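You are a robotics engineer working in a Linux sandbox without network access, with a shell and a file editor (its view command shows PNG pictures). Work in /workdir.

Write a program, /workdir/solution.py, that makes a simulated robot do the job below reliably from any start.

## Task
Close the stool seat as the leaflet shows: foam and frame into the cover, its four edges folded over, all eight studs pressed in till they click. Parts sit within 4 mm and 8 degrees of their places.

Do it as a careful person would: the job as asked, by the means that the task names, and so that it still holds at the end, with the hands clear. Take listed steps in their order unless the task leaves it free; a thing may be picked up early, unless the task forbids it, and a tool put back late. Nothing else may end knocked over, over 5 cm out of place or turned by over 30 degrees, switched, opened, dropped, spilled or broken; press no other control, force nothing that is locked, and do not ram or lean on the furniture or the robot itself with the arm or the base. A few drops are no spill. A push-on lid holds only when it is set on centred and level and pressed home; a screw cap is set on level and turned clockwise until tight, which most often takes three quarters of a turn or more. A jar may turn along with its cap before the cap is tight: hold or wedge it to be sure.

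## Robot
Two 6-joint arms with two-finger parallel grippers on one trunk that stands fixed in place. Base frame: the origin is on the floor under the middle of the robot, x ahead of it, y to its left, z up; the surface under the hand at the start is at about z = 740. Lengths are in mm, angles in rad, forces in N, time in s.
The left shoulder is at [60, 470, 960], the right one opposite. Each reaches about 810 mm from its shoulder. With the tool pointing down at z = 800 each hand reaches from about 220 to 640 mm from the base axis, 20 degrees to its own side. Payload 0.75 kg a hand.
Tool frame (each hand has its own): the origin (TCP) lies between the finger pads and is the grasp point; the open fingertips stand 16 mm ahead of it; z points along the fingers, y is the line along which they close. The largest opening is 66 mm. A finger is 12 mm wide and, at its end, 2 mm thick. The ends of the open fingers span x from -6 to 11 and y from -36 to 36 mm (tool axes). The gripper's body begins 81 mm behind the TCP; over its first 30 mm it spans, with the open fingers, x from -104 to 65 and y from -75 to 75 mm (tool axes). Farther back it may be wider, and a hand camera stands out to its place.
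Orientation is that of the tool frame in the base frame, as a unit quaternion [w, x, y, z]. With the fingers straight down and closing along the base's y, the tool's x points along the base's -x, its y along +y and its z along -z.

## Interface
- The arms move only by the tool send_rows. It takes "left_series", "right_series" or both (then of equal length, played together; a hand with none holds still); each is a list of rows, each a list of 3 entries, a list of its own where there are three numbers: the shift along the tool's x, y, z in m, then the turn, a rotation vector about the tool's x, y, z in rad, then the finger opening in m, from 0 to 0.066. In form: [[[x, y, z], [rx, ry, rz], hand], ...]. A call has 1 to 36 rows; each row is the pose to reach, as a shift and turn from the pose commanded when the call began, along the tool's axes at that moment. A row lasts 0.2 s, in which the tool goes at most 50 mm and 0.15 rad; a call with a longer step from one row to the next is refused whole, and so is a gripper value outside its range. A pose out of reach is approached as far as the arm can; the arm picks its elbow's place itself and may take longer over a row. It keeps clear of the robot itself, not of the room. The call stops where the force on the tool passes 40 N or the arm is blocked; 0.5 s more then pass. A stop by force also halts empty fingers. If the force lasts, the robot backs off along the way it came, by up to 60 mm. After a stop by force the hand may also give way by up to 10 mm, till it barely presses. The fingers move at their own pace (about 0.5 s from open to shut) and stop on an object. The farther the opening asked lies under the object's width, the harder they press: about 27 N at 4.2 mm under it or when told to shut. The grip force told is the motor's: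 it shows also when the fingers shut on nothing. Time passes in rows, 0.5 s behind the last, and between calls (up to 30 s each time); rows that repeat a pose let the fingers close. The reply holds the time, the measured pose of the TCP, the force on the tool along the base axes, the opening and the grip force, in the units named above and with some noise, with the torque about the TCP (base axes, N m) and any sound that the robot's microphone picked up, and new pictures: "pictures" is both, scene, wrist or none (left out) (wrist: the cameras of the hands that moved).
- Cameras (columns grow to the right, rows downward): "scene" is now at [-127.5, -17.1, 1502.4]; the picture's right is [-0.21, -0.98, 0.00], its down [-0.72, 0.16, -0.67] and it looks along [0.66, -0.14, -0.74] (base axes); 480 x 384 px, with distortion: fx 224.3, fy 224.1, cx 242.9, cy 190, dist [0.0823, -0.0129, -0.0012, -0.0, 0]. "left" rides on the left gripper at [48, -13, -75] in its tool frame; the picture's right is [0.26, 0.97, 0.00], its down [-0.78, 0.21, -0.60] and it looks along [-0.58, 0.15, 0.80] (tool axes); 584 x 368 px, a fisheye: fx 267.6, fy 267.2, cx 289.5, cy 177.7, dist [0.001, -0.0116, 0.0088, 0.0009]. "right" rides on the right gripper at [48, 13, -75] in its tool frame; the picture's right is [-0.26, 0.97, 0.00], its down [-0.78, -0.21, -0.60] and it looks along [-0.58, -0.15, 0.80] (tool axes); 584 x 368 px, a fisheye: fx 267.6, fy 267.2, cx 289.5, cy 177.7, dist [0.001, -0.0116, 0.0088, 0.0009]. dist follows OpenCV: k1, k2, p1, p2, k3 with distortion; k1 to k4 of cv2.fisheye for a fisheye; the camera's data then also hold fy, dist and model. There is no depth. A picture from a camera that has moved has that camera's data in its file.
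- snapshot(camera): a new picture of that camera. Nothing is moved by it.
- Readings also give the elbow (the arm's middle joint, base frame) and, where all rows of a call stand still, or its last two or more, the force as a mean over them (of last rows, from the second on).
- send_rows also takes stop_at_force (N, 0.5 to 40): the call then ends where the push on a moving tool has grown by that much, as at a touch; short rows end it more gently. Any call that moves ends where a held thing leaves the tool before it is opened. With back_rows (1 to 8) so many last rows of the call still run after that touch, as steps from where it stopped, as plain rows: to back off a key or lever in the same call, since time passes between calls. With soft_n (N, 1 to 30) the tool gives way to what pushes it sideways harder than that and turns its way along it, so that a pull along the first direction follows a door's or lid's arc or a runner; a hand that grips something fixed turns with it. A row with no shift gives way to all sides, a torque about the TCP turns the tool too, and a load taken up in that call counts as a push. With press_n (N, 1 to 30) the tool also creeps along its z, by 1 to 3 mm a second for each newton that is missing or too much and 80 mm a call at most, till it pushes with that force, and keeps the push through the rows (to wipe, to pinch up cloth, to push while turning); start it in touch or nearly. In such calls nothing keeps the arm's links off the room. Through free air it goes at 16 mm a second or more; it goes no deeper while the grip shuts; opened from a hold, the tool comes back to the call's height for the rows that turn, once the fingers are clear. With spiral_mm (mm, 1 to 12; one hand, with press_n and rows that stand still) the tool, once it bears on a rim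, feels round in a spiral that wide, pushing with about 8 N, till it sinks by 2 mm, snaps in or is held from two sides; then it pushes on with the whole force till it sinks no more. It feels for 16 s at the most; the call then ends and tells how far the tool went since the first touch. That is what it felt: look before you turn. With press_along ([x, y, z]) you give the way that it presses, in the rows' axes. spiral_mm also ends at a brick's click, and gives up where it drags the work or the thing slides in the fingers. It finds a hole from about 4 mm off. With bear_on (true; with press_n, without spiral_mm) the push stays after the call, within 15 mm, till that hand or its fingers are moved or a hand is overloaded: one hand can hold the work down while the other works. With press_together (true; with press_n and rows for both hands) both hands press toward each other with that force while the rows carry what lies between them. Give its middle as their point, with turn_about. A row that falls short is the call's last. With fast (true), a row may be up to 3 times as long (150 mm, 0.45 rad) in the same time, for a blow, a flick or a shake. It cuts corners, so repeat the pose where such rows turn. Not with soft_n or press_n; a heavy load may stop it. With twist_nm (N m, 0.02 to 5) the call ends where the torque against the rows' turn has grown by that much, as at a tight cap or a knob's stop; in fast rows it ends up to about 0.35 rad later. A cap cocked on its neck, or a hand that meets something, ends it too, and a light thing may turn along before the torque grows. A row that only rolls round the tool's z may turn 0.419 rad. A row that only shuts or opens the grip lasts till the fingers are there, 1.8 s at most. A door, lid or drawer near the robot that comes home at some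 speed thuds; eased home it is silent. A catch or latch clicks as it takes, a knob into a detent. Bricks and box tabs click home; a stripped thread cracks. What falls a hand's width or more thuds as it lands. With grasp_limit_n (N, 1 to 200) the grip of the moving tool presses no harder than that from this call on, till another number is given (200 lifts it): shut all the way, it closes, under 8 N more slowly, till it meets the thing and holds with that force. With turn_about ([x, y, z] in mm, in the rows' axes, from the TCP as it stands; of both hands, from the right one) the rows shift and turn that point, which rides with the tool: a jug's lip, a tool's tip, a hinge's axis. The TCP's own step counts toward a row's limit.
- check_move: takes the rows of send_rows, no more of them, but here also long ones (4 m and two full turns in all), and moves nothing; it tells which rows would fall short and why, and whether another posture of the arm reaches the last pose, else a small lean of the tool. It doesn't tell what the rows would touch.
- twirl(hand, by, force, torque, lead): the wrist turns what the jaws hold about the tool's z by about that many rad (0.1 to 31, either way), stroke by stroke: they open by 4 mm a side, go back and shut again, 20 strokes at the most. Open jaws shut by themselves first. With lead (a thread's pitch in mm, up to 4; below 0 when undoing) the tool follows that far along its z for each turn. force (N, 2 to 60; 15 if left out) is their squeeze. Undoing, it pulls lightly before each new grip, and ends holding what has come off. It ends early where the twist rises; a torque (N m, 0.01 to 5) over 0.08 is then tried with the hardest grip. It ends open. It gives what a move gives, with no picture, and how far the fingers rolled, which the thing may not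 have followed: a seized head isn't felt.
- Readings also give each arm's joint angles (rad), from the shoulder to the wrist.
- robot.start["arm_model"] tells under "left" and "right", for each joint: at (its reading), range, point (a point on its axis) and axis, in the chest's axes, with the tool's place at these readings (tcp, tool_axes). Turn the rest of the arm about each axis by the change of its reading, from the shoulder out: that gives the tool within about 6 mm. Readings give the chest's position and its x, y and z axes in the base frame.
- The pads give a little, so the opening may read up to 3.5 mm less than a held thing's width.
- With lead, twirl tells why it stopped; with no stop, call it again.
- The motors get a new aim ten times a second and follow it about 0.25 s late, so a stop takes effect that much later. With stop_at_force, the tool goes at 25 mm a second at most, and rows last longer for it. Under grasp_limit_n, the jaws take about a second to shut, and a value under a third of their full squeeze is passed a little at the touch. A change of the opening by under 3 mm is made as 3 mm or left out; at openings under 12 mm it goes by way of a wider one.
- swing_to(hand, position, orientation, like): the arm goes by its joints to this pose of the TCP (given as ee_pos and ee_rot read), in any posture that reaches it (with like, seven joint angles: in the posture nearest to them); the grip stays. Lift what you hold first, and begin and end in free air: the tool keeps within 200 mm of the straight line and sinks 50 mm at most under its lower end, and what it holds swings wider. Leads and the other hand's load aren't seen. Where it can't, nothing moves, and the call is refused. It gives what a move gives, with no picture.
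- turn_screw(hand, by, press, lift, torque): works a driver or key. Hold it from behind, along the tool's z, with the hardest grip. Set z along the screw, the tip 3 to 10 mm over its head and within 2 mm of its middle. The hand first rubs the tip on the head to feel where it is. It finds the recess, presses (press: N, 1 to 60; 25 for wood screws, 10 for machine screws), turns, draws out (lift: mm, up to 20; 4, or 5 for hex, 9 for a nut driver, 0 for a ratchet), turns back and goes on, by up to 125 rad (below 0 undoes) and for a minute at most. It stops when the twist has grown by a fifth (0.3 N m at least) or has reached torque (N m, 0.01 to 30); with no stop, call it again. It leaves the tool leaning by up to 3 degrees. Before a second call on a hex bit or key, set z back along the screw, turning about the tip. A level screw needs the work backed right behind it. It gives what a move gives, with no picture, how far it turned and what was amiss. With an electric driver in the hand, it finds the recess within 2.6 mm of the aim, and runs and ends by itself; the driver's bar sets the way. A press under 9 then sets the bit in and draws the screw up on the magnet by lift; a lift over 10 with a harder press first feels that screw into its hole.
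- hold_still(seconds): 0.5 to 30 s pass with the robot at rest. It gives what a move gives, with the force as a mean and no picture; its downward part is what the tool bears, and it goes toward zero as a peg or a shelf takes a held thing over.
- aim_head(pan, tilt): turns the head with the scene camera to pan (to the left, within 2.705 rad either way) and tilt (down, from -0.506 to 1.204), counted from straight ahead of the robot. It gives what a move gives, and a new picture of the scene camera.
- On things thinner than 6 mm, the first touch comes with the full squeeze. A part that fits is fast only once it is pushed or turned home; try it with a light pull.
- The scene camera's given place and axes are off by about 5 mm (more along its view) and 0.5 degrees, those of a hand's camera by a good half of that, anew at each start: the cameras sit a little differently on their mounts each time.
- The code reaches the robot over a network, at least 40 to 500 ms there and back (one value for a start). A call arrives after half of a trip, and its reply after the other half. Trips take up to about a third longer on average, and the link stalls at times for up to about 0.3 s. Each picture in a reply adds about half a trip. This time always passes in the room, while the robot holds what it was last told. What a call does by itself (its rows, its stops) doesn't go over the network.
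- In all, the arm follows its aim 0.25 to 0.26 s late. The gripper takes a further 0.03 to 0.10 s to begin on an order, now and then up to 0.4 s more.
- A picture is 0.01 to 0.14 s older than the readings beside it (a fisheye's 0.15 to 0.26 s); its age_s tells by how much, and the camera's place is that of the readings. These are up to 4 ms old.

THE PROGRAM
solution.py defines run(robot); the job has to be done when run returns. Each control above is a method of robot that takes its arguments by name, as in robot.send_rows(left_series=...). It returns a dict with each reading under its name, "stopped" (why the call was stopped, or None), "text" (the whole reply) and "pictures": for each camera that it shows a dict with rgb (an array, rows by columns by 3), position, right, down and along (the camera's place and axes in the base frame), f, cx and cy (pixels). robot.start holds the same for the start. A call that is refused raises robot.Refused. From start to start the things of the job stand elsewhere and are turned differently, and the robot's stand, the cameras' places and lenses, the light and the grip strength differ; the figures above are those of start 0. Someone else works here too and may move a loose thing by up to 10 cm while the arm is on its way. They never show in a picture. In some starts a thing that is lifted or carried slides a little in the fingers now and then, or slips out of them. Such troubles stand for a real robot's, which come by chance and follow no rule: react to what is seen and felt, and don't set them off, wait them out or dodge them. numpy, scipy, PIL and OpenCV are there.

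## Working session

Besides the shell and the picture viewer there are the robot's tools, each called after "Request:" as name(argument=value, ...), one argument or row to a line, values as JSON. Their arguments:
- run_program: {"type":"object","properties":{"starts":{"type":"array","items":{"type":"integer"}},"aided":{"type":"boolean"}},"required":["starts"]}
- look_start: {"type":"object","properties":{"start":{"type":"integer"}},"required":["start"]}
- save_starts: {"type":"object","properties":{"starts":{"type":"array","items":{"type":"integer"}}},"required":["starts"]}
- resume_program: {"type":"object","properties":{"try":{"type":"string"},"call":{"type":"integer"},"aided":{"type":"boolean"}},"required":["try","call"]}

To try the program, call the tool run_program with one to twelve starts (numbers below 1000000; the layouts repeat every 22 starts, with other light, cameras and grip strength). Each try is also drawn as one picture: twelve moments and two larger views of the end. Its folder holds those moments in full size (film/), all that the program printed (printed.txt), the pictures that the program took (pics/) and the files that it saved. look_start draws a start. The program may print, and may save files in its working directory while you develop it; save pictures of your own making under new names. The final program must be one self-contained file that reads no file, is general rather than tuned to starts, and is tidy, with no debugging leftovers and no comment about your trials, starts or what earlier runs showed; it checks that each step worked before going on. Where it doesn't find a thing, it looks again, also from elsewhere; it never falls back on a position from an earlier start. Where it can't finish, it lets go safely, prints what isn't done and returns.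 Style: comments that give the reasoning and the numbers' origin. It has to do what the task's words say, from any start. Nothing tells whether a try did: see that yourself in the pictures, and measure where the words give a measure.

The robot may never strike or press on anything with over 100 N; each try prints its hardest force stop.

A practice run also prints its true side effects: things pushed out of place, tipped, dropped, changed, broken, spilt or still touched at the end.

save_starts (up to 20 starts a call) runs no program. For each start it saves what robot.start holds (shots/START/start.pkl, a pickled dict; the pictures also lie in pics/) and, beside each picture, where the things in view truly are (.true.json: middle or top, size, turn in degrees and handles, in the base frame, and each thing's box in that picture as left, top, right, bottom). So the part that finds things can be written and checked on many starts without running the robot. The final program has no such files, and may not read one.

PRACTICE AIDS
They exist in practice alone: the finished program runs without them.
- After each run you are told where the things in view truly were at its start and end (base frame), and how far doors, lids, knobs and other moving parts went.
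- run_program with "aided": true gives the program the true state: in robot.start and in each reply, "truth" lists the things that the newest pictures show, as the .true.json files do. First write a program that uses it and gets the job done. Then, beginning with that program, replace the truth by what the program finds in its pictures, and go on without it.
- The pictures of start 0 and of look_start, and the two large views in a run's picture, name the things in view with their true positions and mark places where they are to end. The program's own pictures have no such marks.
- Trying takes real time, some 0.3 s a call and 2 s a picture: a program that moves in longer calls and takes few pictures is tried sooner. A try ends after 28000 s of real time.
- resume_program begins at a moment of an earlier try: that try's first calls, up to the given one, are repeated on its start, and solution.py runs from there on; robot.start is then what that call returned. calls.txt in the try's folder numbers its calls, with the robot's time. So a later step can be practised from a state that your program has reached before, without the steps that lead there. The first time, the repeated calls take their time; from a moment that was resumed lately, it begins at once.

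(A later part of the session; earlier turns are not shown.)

```bash
cd /workdir && cat src/60_cell.py src/90_job.py
```

```text
# ---------------------------------------------------------------- the workplace

VIEW = unit(np.array([-0.33, 0.0, 0.94]))       # the middle of the view past the open fingers
# Where the things can be: the middle and the reach of the field, and the turns (degrees).
BETWEEN = level(420, 0, 0), (190, 640), range(0, 180, 5)        # the base plate and the leaflet
FIELDS = {"cover": BETWEEN, "foam": BETWEEN, "frame": BETWEEN,
          "leaflet": (level(690, 0, 0), (190, 320), range(-25, 25, 5)),
          "block left": (level(600, 300, 0), (180, 220), range(0, 180, 6)),
          "block right": (level(600, -380, 0), (180, 220), range(0, 180, 6))}
PARTS = ("cover", "foam", "frame")
BLOCKS = ("block left", "block right")


def grey_for(pic, name):
    return pic.rgb @ np.float32(COLOURS.get(kind(name), (1, 0, 0)))


def convincing(pic, fit, share, count):
    """Whether that share of an outline's points in view lie on edges, and that many.

    Where the picture is burnt out no edge can show, as between the cover and a part on it."""
    burnt = sample(cv2.erode(pic.rgb[..., 0], np.ones((5, 5))), pic.pixels(fit.points)) > 240
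    return fit.count > share * (fit.good | fit.seen & ~burnt).sum() and fit.count > count


class Stud:
    """A loose stud, or a dark spot that may be one."""

    def __init__(self, pose, sure, pin=0):
        self.pose, self.sure = pose, sure
        self.pin = pin          # how many edge points of its pin have been seen from near

    @property
    def aboard(self):
        """Whether it lies on the seat."""
        return self.pose.p[2] > TABLE + RIM - 2

    def among(self, studs):
        """Those that are the same as this one: two heads are at least 17 mm apart."""
        return [stud for stud in studs if np.linalg.norm(stud.pose.p - self.pose.p) < 15]


class Cell:
    """The robot and what it knows of the things around it."""

    def __init__(self, robot):
        self.robot = robot
        self.map = Map(robot.start)
        self.arms = {hand: Arm(robot, hand, self.map) for hand in SIDE}
        self.things = {}                # each thing's pose, as last seen
        self.handled = set()            # the parts that have been lifted, and so may have fallen
        self.inside = []                # the parts that are in the cover
        self.frame_seat = Pose(p=SEATS["frame"] * UP)       # the frame's pose in the cover's axes
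        self.folded = set()             # the cover's edges that are
        self.studs = []                 # those that are loose
        self.sought = []                # the places at which a hand has gone for one in vain
        self.tried = []                 # the tool poses with which it was to be taken
        self.filled = set()             # the holes that have a stud
        self.clicked = set()            # and those whose stud has snapped in
        self.settings = [0] * 8         # how often a stud has been brought to each hole
        self.foldings = [0] * 4         # how often each edge has been led over
        self.wall = -612.0              # its y; the nearest it can be, until it is seen
        self.random = np.random.default_rng(0)

    def other(self, arm):
        return self.arms["left" if arm.hand == "right" else "right"]

    # ------------------------------------------------------------ what is in the way

    def holder(self, name):
        return next((arm for arm in self.arms.values() if arm.holds == name), None)

    def pose(self, name):
        arm = self.holder(name)
        return arm.pose * arm.held if arm else self.things[name]

    def socket(self, k):
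        """The pose of a stud that is in hole k."""
        return self.things["cover"] * Pose(p=HOLES[k] + SUNK * UP)

    def boxes(self, name):
        """A thing as boxes; the cover is its bottom, its four sides and the edges that are still open."""
        pose = self.pose(name)
        if name == "leaflet":       # the board, and the stand behind it
            return [box(pose * Pose(rot_y(30 * DEG)), (-3, -211, 0), (8, 211, 303)),
                    box(pose, (100, -211, 0), (200, 211, 170))]
        if name != "cover":
            x, y, z = SIZES[kind(name)]
            return [box(pose, (-x, -y, 0), (x, y, z))]
        framed = "frame" in self.inside
        found = [box(pose, (-HINGE[0], -HINGE[1], 0), (*HINGE, SEATS["frame"] + 2 if self.inside else 4))]
        for k in range(4):
            side, out, half = pose * quarter(k), HINGE[k % 2], HINGE[1 - k % 2]
            top = SEAT_TOP if k in self.folded else FRAME_TOP if framed else RIM
            found.append(box(side, (WINDOW[k % 2] if framed else out - 3, -half, 0), (out, half, top)))
            if k not in self.folded:
                found.append(box(side * Pose(rot_y(OPEN), (out, 0, RIM)), (-42, 6 - half, 12), (0, half - 6, 18)))
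        return found

    def obstacles(self, arm=None, without=()):
        """All that an arm has to keep clear of, the other arm included."""
        boxes = [box(FLOOR, (-500, -2000, 0), (2000, self.wall, 1500))]
        boxes += [TABLE_TOP] * ("table" not in without) + TRUNK * ("trunk" not in without)
        boxes += [b for name in self.things if name not in without and not (arm and arm.holds == name)
                  for b in self.boxes(name)]
        balls = [arm_balls(a.hand, a.q, a.balls(loaded=False)) for a in self.arms.values()
                 if a is not arm and a not in without]
        if "studs" not in without:
            balls += [moved_balls(STUD_BALLS, stud.pose) for stud in self.studs if stud not in without]
            balls += [np.r_[self.socket(k).p, 10.5] for k in self.filled]
        return Obstacles(boxes, balls)

    def floor(self, points, margin=0):
        """The height of what a stud would rest on at these places, with the blocks grown by a margin."""
        z = np.full(len(points), TABLE)
        for name, pose in self.things.items():
            apart = np.abs((~pose)(points)[:, :2])
            if kind(name) == "block":
                z[(apart - margin < SIZES["block"][:2]).all(1)] += SIZES["block"][2]
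            elif name == "cover":
                z[(apart < HINGE).all(1)] = TABLE + SEAT_TOP
                z[(apart < WINDOW).all(1)] = TABLE + SEATS["frame"] + 2
        return z

    # ------------------------------------------------------------ going places

    def cost(self, arm, tools, balls, obstacles, margin=8.0, finger_margin=None):
        """How awkward and tight some tool poses are for an arm; infinite where one won't do."""
        path = []
        for tool in tools:
            path.append(inverse(arm.hand, tool))
            if not within_range(path[-1]):
                return np.inf
        spare = np.inf
        for q in path:
            gaps = obstacles.gaps(arm_balls(arm.hand, q, balls)) - margin
            gaps[:20] += 0 if finger_margin is None else margin - finger_margin
            spare = min(spare, gaps.min())
            if spare < 0:
                return np.inf
        return max(map(awkward, path)) + 2 / (1 + spare)

    def travel(self, arm, tool, without=()):
        """Goes to a pose by the shortest of some routes that keep clear."""
        obstacles, balls = self.obstacles(arm, without), arm.balls()

        def clearance(q):
            return obstacles.gaps(arm_balls(arm.hand, q, balls)).min()

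        def clear(a, b):
            """20 mm are kept for lag and corner cutting, less only near a tight end."""
            for q in np.linspace(a, b, int(np.abs((b - a) * JOINT_REACH).sum() / 18) + 2)[::-1]:
                away = [np.abs((q - end) * JOINT_REACH).sum() for end in (start, goal)]
                if clearance(q) < min(20, *(c - 1 + 0.1 * d for c, d in zip(at_ends, away))):
                    return False
            return True

        start, goal = arm.q, arm.joints(tool)
        at_ends = clearance(start), clearance(goal)
        for route in self.routes(arm.hand, start, goal):
            if all(clear(a, b) for a, b in zip(route, route[1:])):
                return arm.follow([q for a, b in zip(route, route[1:]) for q in np.linspace(a, b, 9)[1:]], 32)
        raise Trouble("no clear way for the %s arm" % arm.hand)

    def routes(self, hand, start, goal):
        """The direct way, ways with the ends lifted or drawn back, then ways round at random."""
        def off(q, up, back):
            tool = forward(hand, q)
            return inverse(hand, tool + (up * UP - back * heading(bearing(tool.p - shoulder(hand)))))

        yield [start, goal]
        shifts = [(0, 0), (50, 0), (60, 60), (130, 30), (130, 130), (220, 100)]
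        pairs = sorted(itertools.product(shifts, shifts), key=np.sum)[1:]
        lifted = [[start, off(start, *a), off(goal, *b), goal] for a, b in pairs]
        lifted = [route for route in lifted if all(q is not None for q in route)]
        yield from lifted
        for _ in range(300 if lifted else 0):
            route = lifted[self.random.integers(len(lifted))]
            via = (route[1] + route[2]) / 2 + self.random.normal([0, -0.3, 0, 0, 0, 0], 0.35)
            if within_range(via):
                yield route[:2] + [via] + route[2:]

    def park(self, *arms):
        """In front of its shoulder and high, an arm hides little from the head's camera."""
        for arm in arms or self.arms.values():
            tool = Pose(tool_axes(0), [330, -440 * SIDE[arm.hand], 1010])
            if arm.pose.apart(tool, 100) > 50:
                self.travel(arm, tool)

    def make_way(self, arm, tool):
        """Parks the other arm if it is near the middle, or near where this one is going."""
        other = self.other(arm)
        if other.pose.p[1] * SIDE[other.hand] > -150 or np.linalg.norm(other.pose.p - tool.p) < 450:
            self.park(other)

    def views(self, arm, target, distances, count, leans=(-30, 40), margin=30):
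        """Random tool poses, in reach and in the clear, from which the camera looks at a point."""
        obstacles, balls, seat = self.obstacles(arm), arm.balls(), self.map.seat(arm.hand)
        for _ in range(count):
            turn, lean, tip, distance = self.random.uniform(*zip((-100, 100), leans, (-25, 25), distances))
            R = tool_axes(bearing(target - shoulder(arm.hand)) + turn * DEG, lean * DEG) @ rot(tip * DEG * OUT)
            tool = pinned(R, seat.p + distance * VIEW, target)
            if self.cost(arm, [tool], balls, obstacles, margin) < np.inf:
                yield tool

    def in_view(self, arm, tool, points, obstacles):
        """Which points the hand's camera would show clear of the fingers and of obstacles."""
        camera = tool * self.map.seat(arm.hand)
        X = unit((~camera)(points))
        # The picture spans 60 degrees aside and 35 upward; the fingers begin 8 above its middle.
        shown = (X[:, 2] > 0.6) & (X[:, 1] > -0.55) & ((X[:, 1] < -0.14) | (np.abs(X[:, 0] + 0.05) < 0.22))
        shown[shown] = ~obstacles.hide(camera.p, points[shown])
        return shown

    # ------------------------------------------------------------ seeing the parts

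    def outline(self, name, frame_seat=None):
        holder = self.holder(name)
        if name == "foam" and holder:   # all of it shrinks with the 28 mm bridge that the fingers squeeze
            return Outline(squashed(FOAM.points, None, 1 - (holder.width - 1) / 28), *FOAM.vectors[1:], FOAM.part)
        if name != "cover":
            return OUTLINES[kind(name)]
        parts = [edge_outline(k, k in self.folded) for k in range(4)]
        if "frame" in self.inside:      # its holes lie under the edges, so only its window counts
            parts.append(joined([rectangle(WINDOW, 20, -1, 8)], INSIDE).moved(frame_seat or self.frame_seat))
        whole = joined(parts)
        return whole.only((cdist(whole.points, HOLES[sorted(self.filled)] + SEAT_TOP * UP) > 12).all(1))

    def fit(self, pic, name, around, span, turns, degrees=0.7):
        """Searches a picture for a thing around a pose. Gives the best fit, if that is good."""
        outline, grey = self.outline(name), grey_for(pic, name)
        hiding = self.obstacles(self.arms.get(pic.name), (name, "table", "studs"))
        if pic.fisheye:
            cell, tries, reaches, mm, tilt = 4.0, 3, (12, 8, 5, 3, 2, 2), 6 * degrees, degrees
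        else:       # from the head, height and tilt cannot be told
            cell, tries, reaches, mm, tilt = 6.0, 6, (4, 3, 2, 2), [6, 6, 0.3], 0.03
        best = None
        for guess in [around] + search(pic, grey, outline, around, span, np.array(turns) * DEG, cell, tries):
            shown = outline.only(~hiding.hide(pic.camera.p, guess(outline.points + UP)))
            if len(shown.points) < 20:
                continue
            fit = Fit(pic, grey, shown, guess, reaches, mm, [tilt, tilt, 2])
            if best is None or fit.count - fit.surprise > best.count - best.surprise:
                best = fit
            if pic.fisheye and fit.share > 0.85:
                break
        enough = (0.2 if pic.fisheye else 0.3) * len(outline.points)
        return best if best and convincing(pic, best, 0.6, enough) else None

    def enter(self, name, fit):
        """Takes a thing's pose from a fit. The parts look the same when turned half round."""
        half_turn = name == "cover" and fit.pose.yaw < 0
        self.things[name] = fit.pose * quarter(2 * half_turn)

    def aloft(self, name):
        """Whether a part has fallen onto something."""
        return name in self.handled and (self.things[name].tilt > 3 * DEG or self.things[name].p[2] > TABLE + 10)

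    def resting(self, name):
        """A thing's last pose; if it lies on the table, made level again."""
        pose = self.things[name]
        return pose if self.aloft(name) else level(*pose.p[:2], pose.yaw)

    def sight(self, pic, name, span=16):
        """Updates a thing from a picture, if it is within span of where it was."""
        turn = min(span // 15 * 3, 15)
        fit = self.fit(pic, name, self.resting(name), (span, span), range(-turn, turn + 1, 3))
        if fit:
            self.enter(name, fit)
        return fit

    def overview(self):
        return self.map.correct(Picture("scene", self.robot.snapshot(camera="scene")["pictures"]["scene"]))

    def locate(self, *names):
        """Finds things anew: from the head, else with the arms out of its way, else from a hand."""
        pic = self.overview()
        for name in names:
            fit = self.fit(pic, name, *FIELDS[name])
            if not fit:
                self.park()
                pic = self.overview()
                fit = self.fit(pic, name, *FIELDS[name])
            if fit:
                self.enter(name, fit)
            else:
                self.seek(name)
        return pic

    def seek(self, name):
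        """Looks along a thing's field from high above, with the hands that are free."""
        field, span, turns = FIELDS[name]
        likely = self.things.get(name, field).p[1] / (2 if name in self.handled else 1)     # on its way to the middle
< truncated lines 294-357 >
...ef table_grid(self, step):
        """The table is 1200 mm long from the wall, and begins at x = 215."""
        return grid(np.arange(215, 850, step), self.wall + np.arange(10, 1200, step), [0.0])

    def fit_seated(self, pic, k, raised=0.0, within=7):
        """The fit of the stud in hole k, if there is one. A stud that stands on the frame is 11 mm higher."""
        socket = self.socket(k) + raised * UP
        fit = fit_stud(pic, socket, [3, 3, 1.5], [2, 2, 0.01], 6, pin=False)
        off = (~socket)(fit.pose.p)
        return fit if fit.score > 16 and np.linalg.norm(off[:2]) < within and off[2] < 5.5 else None

    def failures(self, stud):
        return sum(np.linalg.norm(place - stud.pose.p) < 15 for place in self.sought)

    def note_studs(self, pic, reach=340):
        """Replaces what is known of the studs and their blocks by what a hand picture shows."""
        for name in self.things:
            if kind(name) == "block" and pic.shows(self.things[name](BLOCK.points)).mean() > 0.3:
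                self.sight(pic, name)
        points = self.table_grid(2.0)
        points = points[np.linalg.norm(points[:, :2] - pic.camera.p[:2], axis=1) < reach]
        low, high = (self.floor(points, margin) for margin in (0, 20))
        points = np.vstack([points + np.outer(low + 15, UP), (points + np.outer(high + 15, UP))[high > low]])
        sockets = self.things["cover"](HOLES + SUNK * UP)
        found = []
        for spot, share in itertools.islice(dark_spots(pic, points[pic.shows(points)]), 25):
            if not self.plain(pic, spot[None], reach)[0]:
                continue
            aside = off_ray(sockets, pic.camera.p, spot)
            k, at_hole = int(aside.argmin()), len(self.folded) == 4 and bool(aside.min() < 18)
            seated = at_hole and self.fit_seated(pic, k)
            if seated:
                self.filled.add(k)
            if at_hole and k in self.filled and not (seated and off_ray(seated.pose.p, pic.camera.p, spot) > 11):
                continue
            floor = TABLE + SEAT_TOP if at_hole else spot[2] - 15
            rests = RESTS + LEANING * at_hole + ON_BLOCK * bool(floor == TABLE + SIZES["block"][2])
            fit, pin = make_out_stud(pic, spot, floor, rests), 0
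            for old in self.studs:      # what was seen of its pin before holds, if it fits as well
                if old.pin and np.linalg.norm(old.pose.p - fit.pose.p) < 18:
                    again = max((fit_stud(pic, guess, 4, [3, 3, 0.01], near=BLUR)
                                 for guess in (old.pose, along_ray(pic, old.pose, fit.pose.p))), key=lambda f: f.score)
                    if again.score > fit.score - 3:
                        fit, pin = again, old.pin
            if fit.score > (12 if pin else 22):
                pin = max(pin, (fit.good & (fit.part == 1)).sum() * (pic.scale(spot) > 1))
                found.append((fit.score, Stud(fit.pose, True, pin)))
            elif share > 0.7 and not at_hole:
                found.append((0, Stud(Pose(p=spot), False)))
        new = []
        for _, stud in sorted(found, key=lambda pair: -pair[0]):
            if all(off_ray(other.pose.p, pic.camera.p, stud.pose.p) > 11 for other in new):
                new.append(stud)
        self.studs = new + [old for old in self.studs
                            if not old.among(new) and not self.plain(pic, old.pose.p[None], reach)[0]]
        return new

    def promise(self, cells):
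        """How much a look at each cell of the table promises, by the head's picture.

        There a stud is a dot of 5 px, at least a third darker than the table. What
        the arms and the things hide is uncertain."""
        self.park()
        pic = self.locate("cover")
        points = cells[:, None] + grid(range(-12, 13, 4), range(-12, 13, 4), [4])
        uv, rim = pic.project(points), 21 * pic.scale(points)[..., None, None] * RING
        light = np.log(cv2.GaussianBlur(pic.vivid, (0, 0), 0.7) + 3)
        dot = (np.sort(sample(light, uv[..., None, :] + rim))[..., 2] - sample(light, uv)).max(1) > 0.25
        hiding = self.obstacles(without=("studs", "table"))
        hidden = np.mean([hiding.hide(pic.camera.p, cells + [x, y, 0]) for x, y in 30 * RING[::2]], axis=0)
        dot &= cells[:, 1] < self.wall + 1165       # the dark gap at the table's end is none
        weights = np.where(hidden > 0, 1, 0.05) + np.where(hidden > 0.5, 4, 30) * dot
        weights *= hiding.gaps(np.c_[cells, np.zeros(len(cells))]) > 0
        known = [stud.pose.p for stud in self.studs if stud.sure] + [self.socket(k).p for k in self.filled]
        if known:
            weights[cdist(cells, known).min(1) < 30] = 0.05
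        return weights

    def sweep(self, wanted, views):
        """Looks over the table, each time where most is to be expected, until enough studs are known."""
        points = self.table_grid(26.0)
        points[:, 2] = self.floor(points) + 12
        reach = cdist(points, [shoulder(hand) for hand in SIDE]).min(1)
        weights = self.promise(points) * np.where(points[:, 0] > 400, 1, 0.2) * np.where(reach < 850, 1, 0.05)
        for place in self.sought[-3:]:
            weights += np.linalg.norm((points - place)[:, :2], axis=1) < 90
        for _ in range(views):
            if sum(stud.sure for stud in self.studs) >= min(wanted, len(HOLES) - len(self.filled)):
                return
            options = []
            for arm in (a for a in self.arms.values() if not a.holds):
                hiding = self.obstacles(arm, ("studs",))
                for target in points[self.random.choice(len(points), 40, p=weights / weights.sum())]:
                    for tool in self.views(arm, target, (200, 270), 6, (-5, 40)):
                        near = np.linalg.norm(points - tool(self.map.seat(arm.hand).p), axis=1) < 290
                        options.append((self.in_view(arm, tool, points, hiding) & near, arm, tool))
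            if options:
                shown, arm, tool = max(options, key=lambda option: weights[option[0]].sum())
                arm.grip(66)
                self.make_way(arm, tool)
                self.travel(arm, tool)
                pic = arm.look()
                self.note_studs(pic)
                weights[shown] *= 0.3
                weights[self.plain(pic, points, 300)] *= 0.02

    # ------------------------------------------------------------ the first look round

    def survey(self):
        """Finds the things from the head, calibrates each arm by them, and looks for the studs."""
        self.robot.aim_head(pan=0.0, tilt=0.85)
        for arm in self.arms.values():
            arm.grip(66)
            self.park(arm)
            arm.resync()
        self.see_room(self.locate(*PARTS, "leaflet"))
        anchors = self.anchor({})
        for arm in self.arms.values():
            for _ in range(3):      # a part that is moved meanwhile spoils the round
                before, count = anchors, len(self.map.sightings)
                self.calibrate(arm, {name: key for name, (key, _) in anchors.items()})
                anchors = self.anchor(anchors, count)
                if all(anchors[name] is before[name] for name in PARTS):
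                    break
        self.see_room(self.locate(*PARTS, "leaflet"))
        self.sweep(len(HOLES), 8)

    def anchor(self, anchors, count=None):
        """Gives each part's key in the map, and some of its pixels in the head's picture.

        A part that has moved gets a new key, and the sightings after the first count are dropped."""
        anchors, pic = dict(anchors), self.locate(*PARTS)
        for name in PARTS:
            fit = self.fit(pic, name, self.resting(name), (6, 6), [0])
            if fit is None:
                raise Trouble("the %s does not show well from the head" % name)
            corners = pic.pixels(fit.relative(100 * np.c_[RING, np.zeros(12)]))
            if name not in anchors or cdist(corners, anchors[name][1]).min(1).max() > 1:
                if count is not None:
                    self.map.forget_since(count)
                anchors[name], count = ((name, len(self.map.values)), corners), None
                self.map.note(pic, fit, anchors[name][0])
        return anchors

    def see_fingers(self, pic):
        """The fingertips in the picture tell how the camera sits on the hand."""
        tool = pic.camera * ~self.map.seat(pic.name)
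        fits = [Fit(pic, pic.rgb[..., 0], finger_outline(pic.gap), tool * Pose(p=shift), (14, 10, 6, 4, 2, 2),
                    3, 0.3, free=np.ones_like(pic.free))
                for shift in np.vstack([np.zeros(3), 3.5 * np.eye(3), -3.5 * np.eye(3)])]
        best = max(fits, key=lambda fit: fit.count)
        if best.count > 0.9 * len(best.seen):
            self.map.note(pic, best)
        return best.count > 0.9 * len(best.seen)

    def calibrate(self, arm, keys, count=8):
        """Looks at the two nearest parts from postures that differ as much as may be."""
        near = sorted(PARTS, key=lambda name: np.linalg.norm(self.things[name].p - shoulder(arm.hand)))[:2]
        # The arm may as yet be 40 mm from where it is read.
        choices = [[arm.joints(tool) for tool in self.views(arm, self.things[name](40 * UP), (220, 330), 300,
                                                             (-30, 25), 60)] for name in near]
        picked = [arm.q]
        for k in range(count):
            picked.append(max(choices[k % 2] or choices[0], key=lambda q: np.linalg.norm(
                (picked - q) * [2, 2, 1.5, 1, 1.3, 0.7], axis=1).min()))
        del picked[0]
        fingers = 0
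        for k in range(count):
            self.travel(arm, forward(arm.hand, picked.pop(np.abs(picked - arm.q).max(1).argmin())))
            pic = arm.look()
            fingers += fingers < 2 and self.see_fingers(pic)
            for name in near:
                arm.mask(pic, 5 if fingers else 20)
                if pic.shows(self.things[name](self.outline(name).points)).mean() > 0.45:
                    span, turn = (60, 12) if k < 3 else (24, 6)
                    around = level(*self.map.values[keys[name]])
                    fit = self.fit(pic, name, around, (span, span), range(-turn, turn + 1, 3), 3)
                    if fit and fit.count > 0.3 * len(fit.seen):
                        self.map.note(pic, fit, keys[name])
                        self.things[name] = level(*self.map.values[keys[name]])
        self.park(arm)


# ---------------------------------------------------------------- the job

class Job(Studder):
    """The leaflet's steps in their order, and what is done when one goes wrong."""

    @property
    def troubles(self):
        """A ValueError comes from a fit or a choice that has nothing to work with."""
        return Trouble, self.robot.Refused, ValueError

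    def attempt(self, what, step, *arguments, tries=4):
        """Does a step; after a trouble it gets clear, looks round and tries again."""
        for left in reversed(range(tries)):
            try:
                return step(*arguments)
            except self.troubles as trouble:
                print("%s: %s" % (what, trouble))
                if not left:
                    raise Trouble(what) from trouble
                self.recover()

    def get_clear(self):
        """Lets go of all but a load, and takes both hands up and aside."""
        for arm in sorted(self.arms.values(), key=lambda arm: arm.width):
            for step in (self.draw_back, self.park):
                try:
                    step(arm)
                except self.troubles as trouble:
                    print("getting clear: %s" % trouble)

    def draw_back(self, arm):
        if not arm.holds and arm.gap == 0 and arm.width > 8:
            arm.grip(min(arm.width + 16, 66))
        if arm.pose.p[2] < TABLE + 130 and inverse(arm.hand, arm.pose + 60 * UP) is not None:
            arm.go(arm.pose + 60 * UP, pace=8, free=False)
        arm.resync()

    def give_up(self):
        """Sets down what the hands hold, takes them clear, and tells what is not done."""
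        self.get_clear()
        for arm in self.arms.values():
            try:
                if arm.holds:
                    (self.lay_down if arm.holds == "stud" else self.set_aside)(arm)
            except self.troubles as trouble:
                print("setting the %s down: %s" % (arm.holds, trouble))
        self.get_clear()
        lacks = ["putting the %s in" % name for name in SEATS if name not in self.inside]
        lacks += [text % count for text, count in (("folding %d of the edges", 4 - len(self.folded)),
                                                   ("setting %d of the studs", len(HOLES) - len(self.filled)),
                                                   ("pressing %d of the studs home", len(HOLES) - self.fastened()))
                  if count > 0]
        print("Not done: %s." % ", ".join(lacks or ["parking the hands"]))

    def recover(self):
        self.get_clear()
        try:
            self.locate(*(name for name in PARTS if name in self.things and name not in self.handled))
        except self.troubles as trouble:
            print("looking round: %s" % trouble)

    def set_studs(self):
        """A stud takes one round, and one more each time it has to be laid down for a better grip."""
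        for _ in range(6 * len(HOLES)):
            if len(self.filled) == len(HOLES):
                self.studs = []
                return
            self.attempt("setting a stud", self.set_stud, tries=12)
        raise Trouble("setting all studs")

    def press_studs(self):
        """One that has not snapped is pressed again at once, or its neighbours would lever out.

        Which one has popped out cannot be heard, so after a pop all are pressed in turn."""
        presses = [0] * len(HOLES)
        while self.fastened() < len(HOLES) or 0 in presses:
            k = min(range(len(HOLES)), key=lambda k: presses[k] + 0.5 if k in self.clicked else presses[k] // 2)
            if presses[k] > 7:
                raise Trouble("pressing all studs home")
            presses[k] += 1
            self.attempt("pressing a stud", self.press_home, k)

    def press_home(self, k):
        self.set_studs()        # one may have been found missing
        self.draw_cover(NEAR)
        self.press_stud(k)

    def run(self):
        self.attempt("looking round", self.survey)
        for name in "foam", "frame":
            self.attempt("putting the %s in" % name, self.put_in, name, tries=6)
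        for k in 1, 3, 0, 2:        # the long edges first, as on the leaflet
            self.attempt("folding an edge", self.fold, k)
        self.set_studs()
        self.press_studs()
        self.attempt("parking the hands", self.park)


def run(robot):
    job = Job(robot)
    try:
        job.run()
    except Trouble as trouble:
        print("Giving up at %s." % trouble)
        job.give_up()
```

```bash
cd /workdir && sed -n 286,362p src/60_cell.py; cat dev/exp.py; cat dev/runner.py; cat dev/ed.py
```

```text
            else:
                self.seek(name)
        return pic

    def seek(self, name):
        """Looks along a thing's field from high above, with the hands that are free."""
        field, span, turns = FIELDS[name]
        likely = self.things.get(name, field).p[1] / (2 if name in self.handled else 1)     # on its way to the middle
        for y in sorted(np.arange(-480, 481, 120), key=lambda y: abs(y - likely)):
            arm, around = self.arms["left" if y > 0 else "right"], field + [0, y - field.p[1], 0]
            arm = self.other(arm) if arm.holds else arm
            self.park(self.other(arm))
            points, hiding = around(grid(*[range(-180, 181, 60)] * 2, [70])), self.obstacles(arm)
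            tool = max(self.views(arm, around.p, (380, 480), 300, (-20, 20), 80), default=None,
                       key=lambda tool: self.in_view(arm, tool, points, hiding).sum())
            if tool is None:
                continue
            arm.grip(66)
            self.travel(arm, tool)
            pic = arm.look()
            if name in SEATS:
                fit = self.fit_fallen(pic, name, around, (span[0], 110))
            else:
                fit = self.fit(pic, name, around, (span[0], 110), turns, degrees=3)
            if fit:
                self.enter(name, fit)
                return pic
        raise Trouble("the %s is not to be seen" % name)

    def fit_fallen(self, pic, name, around, span):
        """Searches for a part that may lie aslant, and as high as on the cover's open edges."""
        outline, grey, fits = self.outline(name), grey_for(pic, name), []
        for height in 0, 30, 60:
            for guess in search(pic, grey, outline, around + height * UP, span, np.arange(0, 180, 5) * DEG, 5.0, 3):
                for x, y in np.vstack([[0, 0], 15 * DEG * RING[::3]]):
                    fits.append(Fit(pic, grey, outline, guess * Pose(rot([x, y, 0])),
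                                    (16, 12, 9, 6, 4, 3, 2, 2), 25, [12, 12, 4]))
        fit = max(fits, key=lambda fit: fit.count)
        return fit if convincing(pic, fit, 0.78, 0.35 * len(outline.points)) else None

    def confirm(self, arm, name, within=12.0):
        """Looks at a thing from where the hand is, else from the head.

        A plan that was made for another place is given up."""
        before = self.things[name]
        fit = self.sight(arm.look(), name) or self.sight(self.overview(), name)
        if not fit or self.things[name].apart(before, 150) > within:
            raise Trouble("the %s is not where it was" % name)

    def see_room(self, pic):
        """Finds the blocks, and the wall on the right, where the table's purple ends."""
        for name in BLOCKS:
            fit = self.fit(pic, name, *FIELDS[name])
            if fit and fit.share > 0.85:
                self.enter(name, fit)
        ys = np.arange(-580, -800, -4.0)
        points = grid(np.arange(250, 850, 10.0), ys, [TABLE])
        tint = sample(np.log((pic.rgb[..., 2] + 5) / (pic.rgb[..., 1] + 5)), pic.project(points))
        fall = -gaussian_filter1d(tint.reshape(-1, len(ys)), 1.5, order=1)
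        # The wall shows along the whole table; an arm or a part covers under half of that.
        self.wall = ys[np.median(fall, 0).argmax()] + 6

    # ------------------------------------------------------------ seeing the studs

    def plain(self, pic, points, reach):
        """Whether a stud's head at each point would show whole in a hand picture, and within reach."""
        uv, rim = pic.project(points)[:, None], 11 * pic.scale(points)[:, None, None] * RING
        shown = sample(pic.free, uv + rim, cv2.INTER_NEAREST).all(1) & (pic.f[0] < reach * pic.scale(points))
        shown[shown] = ~self.obstacles(self.arms[pic.name], ("studs",)).hide(pic.camera.p, points[shown])
        return shown

    def table_grid(self, step):
        """The table is 1200 mm long from the wall, and begins at x = 215."""
        return grid(np.arange(215, 850, step), self.wall + np.arange(10, 1200, step), [0.0])

    def fit_seated(self, pic, k, raised=0.0, within=7):
        """The fit of the stud in hole k, if there is one. A stud that stands on the frame is 11 mm higher."""
def experiment(robot):
    import re
    t=robot.start['time_s']
    for run in '068_start82','067_start78':
        n=int(re.search(r'(\d+) set_stud\n',open('/workdir/runs/%s/trace.txt'%run).read()).group(1))
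        if abs([float(l.split()[1]) for l in open('/workdir/runs/%s/calls.txt'%run) if l.split()[0]==str(n)][0]-t)<1: break
    c=restore('/workdir/runs/%s/ck_%04d.pkl'%(run,n),robot)
    src=open('/workdir/src/80_setting.py').read(); a=src.index('    def plan_fetch'); b=src.index('    def fetch')
    ns={}; exec('class X:\n'+src[a:b].replace('np.linalg.norm(outward) - 650','60'),lib.__dict__,ns); Job.plan_fetch=ns['X'].plan_fetch
    r=lambda p:min(np.linalg.norm((p-shoulder(h))[:2]) for h in SIDE)
    loose=lambda:[(t['centre'],t['tilt'],t['yaw']) for t in robot.studs if np.linalg.norm(np.array(t['centre'])-s.pose.p)<60]
    go=Arm.go
    def spy(a,*t,**k):
        go(a,*t,**k)
        if a.holds in BLOCKS and k.get('pace')==3:
            pic=a.look(); print('   dragged',a.hand,P(c.pose(a.holds)),a.force,a.width,[(t['centre'],t['tilt']) for t in a.reply['truth'] if t['name']=='stud block'][:2])
    Arm.go=spy
    for place in sorted([s.pose.p for s in c.studs if s.sure],key=lambda p:-r(p))[:3]:
        s=min(c.studs,key=lambda s:np.linalg.norm(s.pose.p-place))
        try:
            s=c.study(s); print('stud',short(s),round(r(s.pose.p)),loose())
            for _ in range(2):
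                c.fetch(s); c.park(c.nearest(s))
                try: s=c.study(s)
                except Trouble as e:
                    print('  ',e,loose()); s=c.study(min(c.studs,key=lambda o:np.linalg.norm(o.pose.p-s.pose.p)))
                print('  ->',short(s),round(r(s.pose.p)),loose())
        except Trouble as e:
            print('trouble',e); c.recover()
            for a in filter(None,map(c.holder,BLOCKS)): c.set_aside(a)
    c.park()
# dev wrapper: logs all calls, keeps checkpoints; experiments live in /workdir/dev/exp.py
import sys,os,time,traceback,types,functools; sys.path.insert(0,'/workdir/dev')
import lib
from lib import *
TR=[]   # trace lines
class Rec:
    def __init__(s,robot): s.r=robot; s.start=robot.start; s.Refused=robot.Refused; s.log=open('log.pkl','wb'); s.pics=0; s.n=0; s.stack=[]; s.truth={}; s.studs=[]; s.cell=None; s.note(robot.start)
    def note(s,r):
        T=[t for t in (r.get('truth') or []) if isinstance(t,dict) and 'name' in t]
        for t in T: s.truth[t['name']]=t
        if T: s.studs=[t for t in T if t['name']=='seat stud']
    def __getattr__(s,name):
        f=getattr(s.r,name)
        def call(**k):
            r=f(**k); s.n+=1; s.note(r)
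            pickle.dump(dict(n=s.n,call=name,args=k,reply=r,tag='/'.join(s.stack),aims={h:a.aim.copy() for h,a in s.cell.arms.items()} if s.cell else None),s.log); s.pics+=len(r.get('pictures') or {})
            if r.get('heard') or r.get('stopped'): trace(s,'!! heard',r.get('heard'),'stopped',r.get('stopped'),'/'.join(s.stack))
            return r
        return call
def trace(r,*a):
    TR.append('%4d '%r.n+'  '*len(r.stack)+' '.join(('%.2f'%x if isinstance(x,(float,np.floating)) else str(x)) for x in a))
def checkpoint(cell,name):
    r=cell.robot; cell.robot=None
    for a in cell.arms.values(): a.robot=None
    pickle.dump((cell,r.n),open(f'ck_{name}.pkl','wb')); cell.robot=r
    for a in cell.arms.values(): a.robot=r
    trace(r,'checkpoint',name)
def restore(path,robot):
    cell,n=pickle.load(open(path,'rb')); cell.robot=robot
    if robot is not None: robot.n=n; robot.cell=cell
    for a in cell.arms.values(): a.robot=robot; a.attempts=getattr(a,"attempts",getattr(a,"trials",0)); a.pops=getattr(a,"pops",0); a.empty=getattr(a,"empty",8)
    if not hasattr(cell,"handled"): cell.handled=set()
    for k in "sought","tried":
        if not hasattr(cell,k): setattr(cell,k,[])
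    return cell
def P(p): return '(%.1f %.1f %.1f y%.1f t%.1f)'%(*p.p,p.yaw/DEG,p.tilt/DEG)
LONG={'cover':'sewn seat cover','foam':'cored foam cushion','frame':'webbed stool frame'}
def T(r,name):
    t=r.truth.get(LONG.get(name,name)); return '' if not t else 'T(%g %g %g y%g t%g)'%(*t['centre'],t['yaw'],t['tilt'])
def TS(r,p,d=40): return ' '.join('T(%g %g %g t%g)'%(*t['centre'],t['tilt']) for t in r.studs if np.linalg.norm(np.array(t['centre'][:2])-p[:2])<d)
def F(f): return 'None' if not f else 'n%d/%d s%.2f %s'%(f.count,len(f.seen),f.share,P(f.pose))
def short(x):
    if isinstance(x,Arm): return x.hand
    if isinstance(x,Pose): return P(x)
    if isinstance(x,Stud): return 'stud'+P(x.pose)+' sure=%s pin=%d'%(x.sure,x.pin)
    if isinstance(x,(str,int,float,np.integer)): return str(x)
    if isinstance(x,np.ndarray) and x.size<4: return str(x)
    if isinstance(x,Picture): return 'pic:'+x.name
    if isinstance(x,(tuple,list)) and len(x)<4: return '['+', '.join(short(y) for y in x)+']'
    return '.'
def hook(cls,name,after=None,enter=True,ck=None):
    f=getattr(cls,name)
    @functools.wraps(f)
    def g(self,*a,**k):
        r=self.robot
        if not isinstance(r,Rec): return f(self,*a,**k)
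        if ck: checkpoint(self,'%04d'%r.n)
        if enter: trace(r,name,*map(short,a))
        r.stack.append(name)
        try: out=f(self,*a,**k)
        except Trouble as e:
            r.stack.pop(); trace(r,'TROUBLE in',name,e) if not getattr(e,'told',0) else 0; e.told=1; raise
        except BaseException: r.stack.pop(); raise
        r.stack.pop()
        if after and after(self,r,out,*a): trace(r,name,'->',after(self,r,out,*a))
        return out
    setattr(cls,name,g)
def hooks():
    for n in 'put_in fold set_stud press_stud survey'.split(): hook(Job,n,ck=True)
    for n in 'fetch set_aside rake smooth draw_cover make_room clamp take_part watch sweep calibrate seek study take_stud lay_down recover'.split(): hook(Job,n)
    hook(Job,'locate',lambda c,r,o,*a:' '.join(n+P(c.things[n])+T(r,n) for n in a),False)
    hook(Job,'sight',lambda c,r,o,pic,n,*a:n+' '+F(o)+T(r,n)+'',False)
    hook(Job,'fit',lambda c,r,o,pic,n,*a:n+' held '+pic.name+' '+F(o)+str(o.x[6:] if o else '') if c.holder(n) else None,False)
    hook(Job,'see_load',lambda c,r,o,arm,*a:F(o)+T(r,arm.holds)+' rel'+P(~c.things['cover']*c.pose(arm.holds))+' F%s'%arm.force,False)
    hook(Job,'see_room',lambda c,r,o,*a:'wall %.0f '%c.wall+' '.join(n+P(p) for n,p in c.things.items() if 'block' in n or 'leaf' in n),False)
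    hook(Job,'note_studs',lambda c,r,o,*a:'%d known; '%len(c.studs)+' '.join('%s(%.0f %.0f %.0f t%.0f p%d)'%('' if s.sure else '?',*s.pose.p,s.pose.tilt/DEG,s.pin) for s in o),False)
    hook(Job,'see_stud',lambda c,r,o,*a:short(o)+TS(r,o.pose.p,18),False)
    hook(Job,'see_held',lambda c,r,o,arm:'held%s lean %.1f %s world%s tip%s'%(arm.held.p,setting_lean(arm.held)/DEG,o[1],P(arm.pose*arm.held),(arm.pose*arm.held)(PIN_TIP))+TS(r,arm.pose.p,25),False)
    hook(Job,'see_eyelet',lambda c,r,o,*a:str(o),False)
    hook(Job,'see_seated',lambda c,r,o,*a:P(o)+TS(r,o.p,18),False)
    hook(Job,'inspect',lambda c,r,o,*a:str(c.folded)+' seat'+P(c.frame_seat)+T(r,'frame')+T(r,'foam')+str([(n[:5],t['now']) for n,t in r.truth.items() if 'edge' in n]),False)
    hook(Job,'lower',lambda c,r,o,arm,h:str(o)+' '+' '.join('%.1f@%.1f/%.1f'%(np.hypot(*d[:2]),d[2],d[3]) for d in c.dbg)+' Fz'+str(np.array(c.dbg)[:,4].round().astype(int)),False)
    hook(Job,'plan_setting',lambda c,r,o,*a:short(o),False)
    hook(Arm,'grip',lambda a,r,o,g:'%s %s %.1f at %s F%s'%(a.hand,g,o,a.pose(TIP),a.force),False)
    hook(Arm,'push',lambda a,r,o,g:'%s at %s F%s'%(a.hand,a.pose(TIP),a.force),False)
def run(robot):
    r=Rec(robot); ns=dict(globals()); t=time.time(); hooks()
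    try:
        exec(compile(open('/workdir/dev/exp.py').read(),'exp.py','exec'),ns); ns['experiment'](r)
    except Trouble as e: print("GAVE UP",e)
    except Exception: traceback.print_exc(limit=-4,file=sys.stdout)
    r.log.close(); open('trace.txt','w').write('\n'.join(TR)+'\n')
    print('calls',r.n,'pics',r.pics,'real %.0f s'%(time.time()-t),'cpu %.0f'%time.process_time())
def ed(f,*pairs):
    import glob
    p=glob.glob('/workdir/src/%s*'%f)[0]; s=open(p).read()
    for a,b in zip(pairs[::2],pairs[1::2]):
        assert s.count(a)==1,(f,s.count(a),a[:80]); s=s.replace(a,b)
    open(p,'w').write(s)
def edf(f,name,new):
    "replaces a whole def"
    import glob,re
    p=glob.glob('/workdir/src/%s*'%f)[0]; L=open(p).read().split('\n')
    i=[k for k,l in enumerate(L) if re.match(r'\s*def %s\('%name,l)]; assert len(i)==1,(name,i); i=i[0]
    ind=len(L[i])-len(L[i].lstrip()); j=i+1
    while j<len(L) and (not L[j].strip() or len(L[j])-len(L[j].lstrip())>ind): j+=1
    while not L[j-1].strip(): j-=1
    if not new.strip(): 
        while j<len(L) and not L[j].strip() and j<len(L)-2: j+=1
        L[i:j]=[]
    else: L[i:j]=new.strip('\n').split('\n')
    open(p,'w').write('\n'.join(L))
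```

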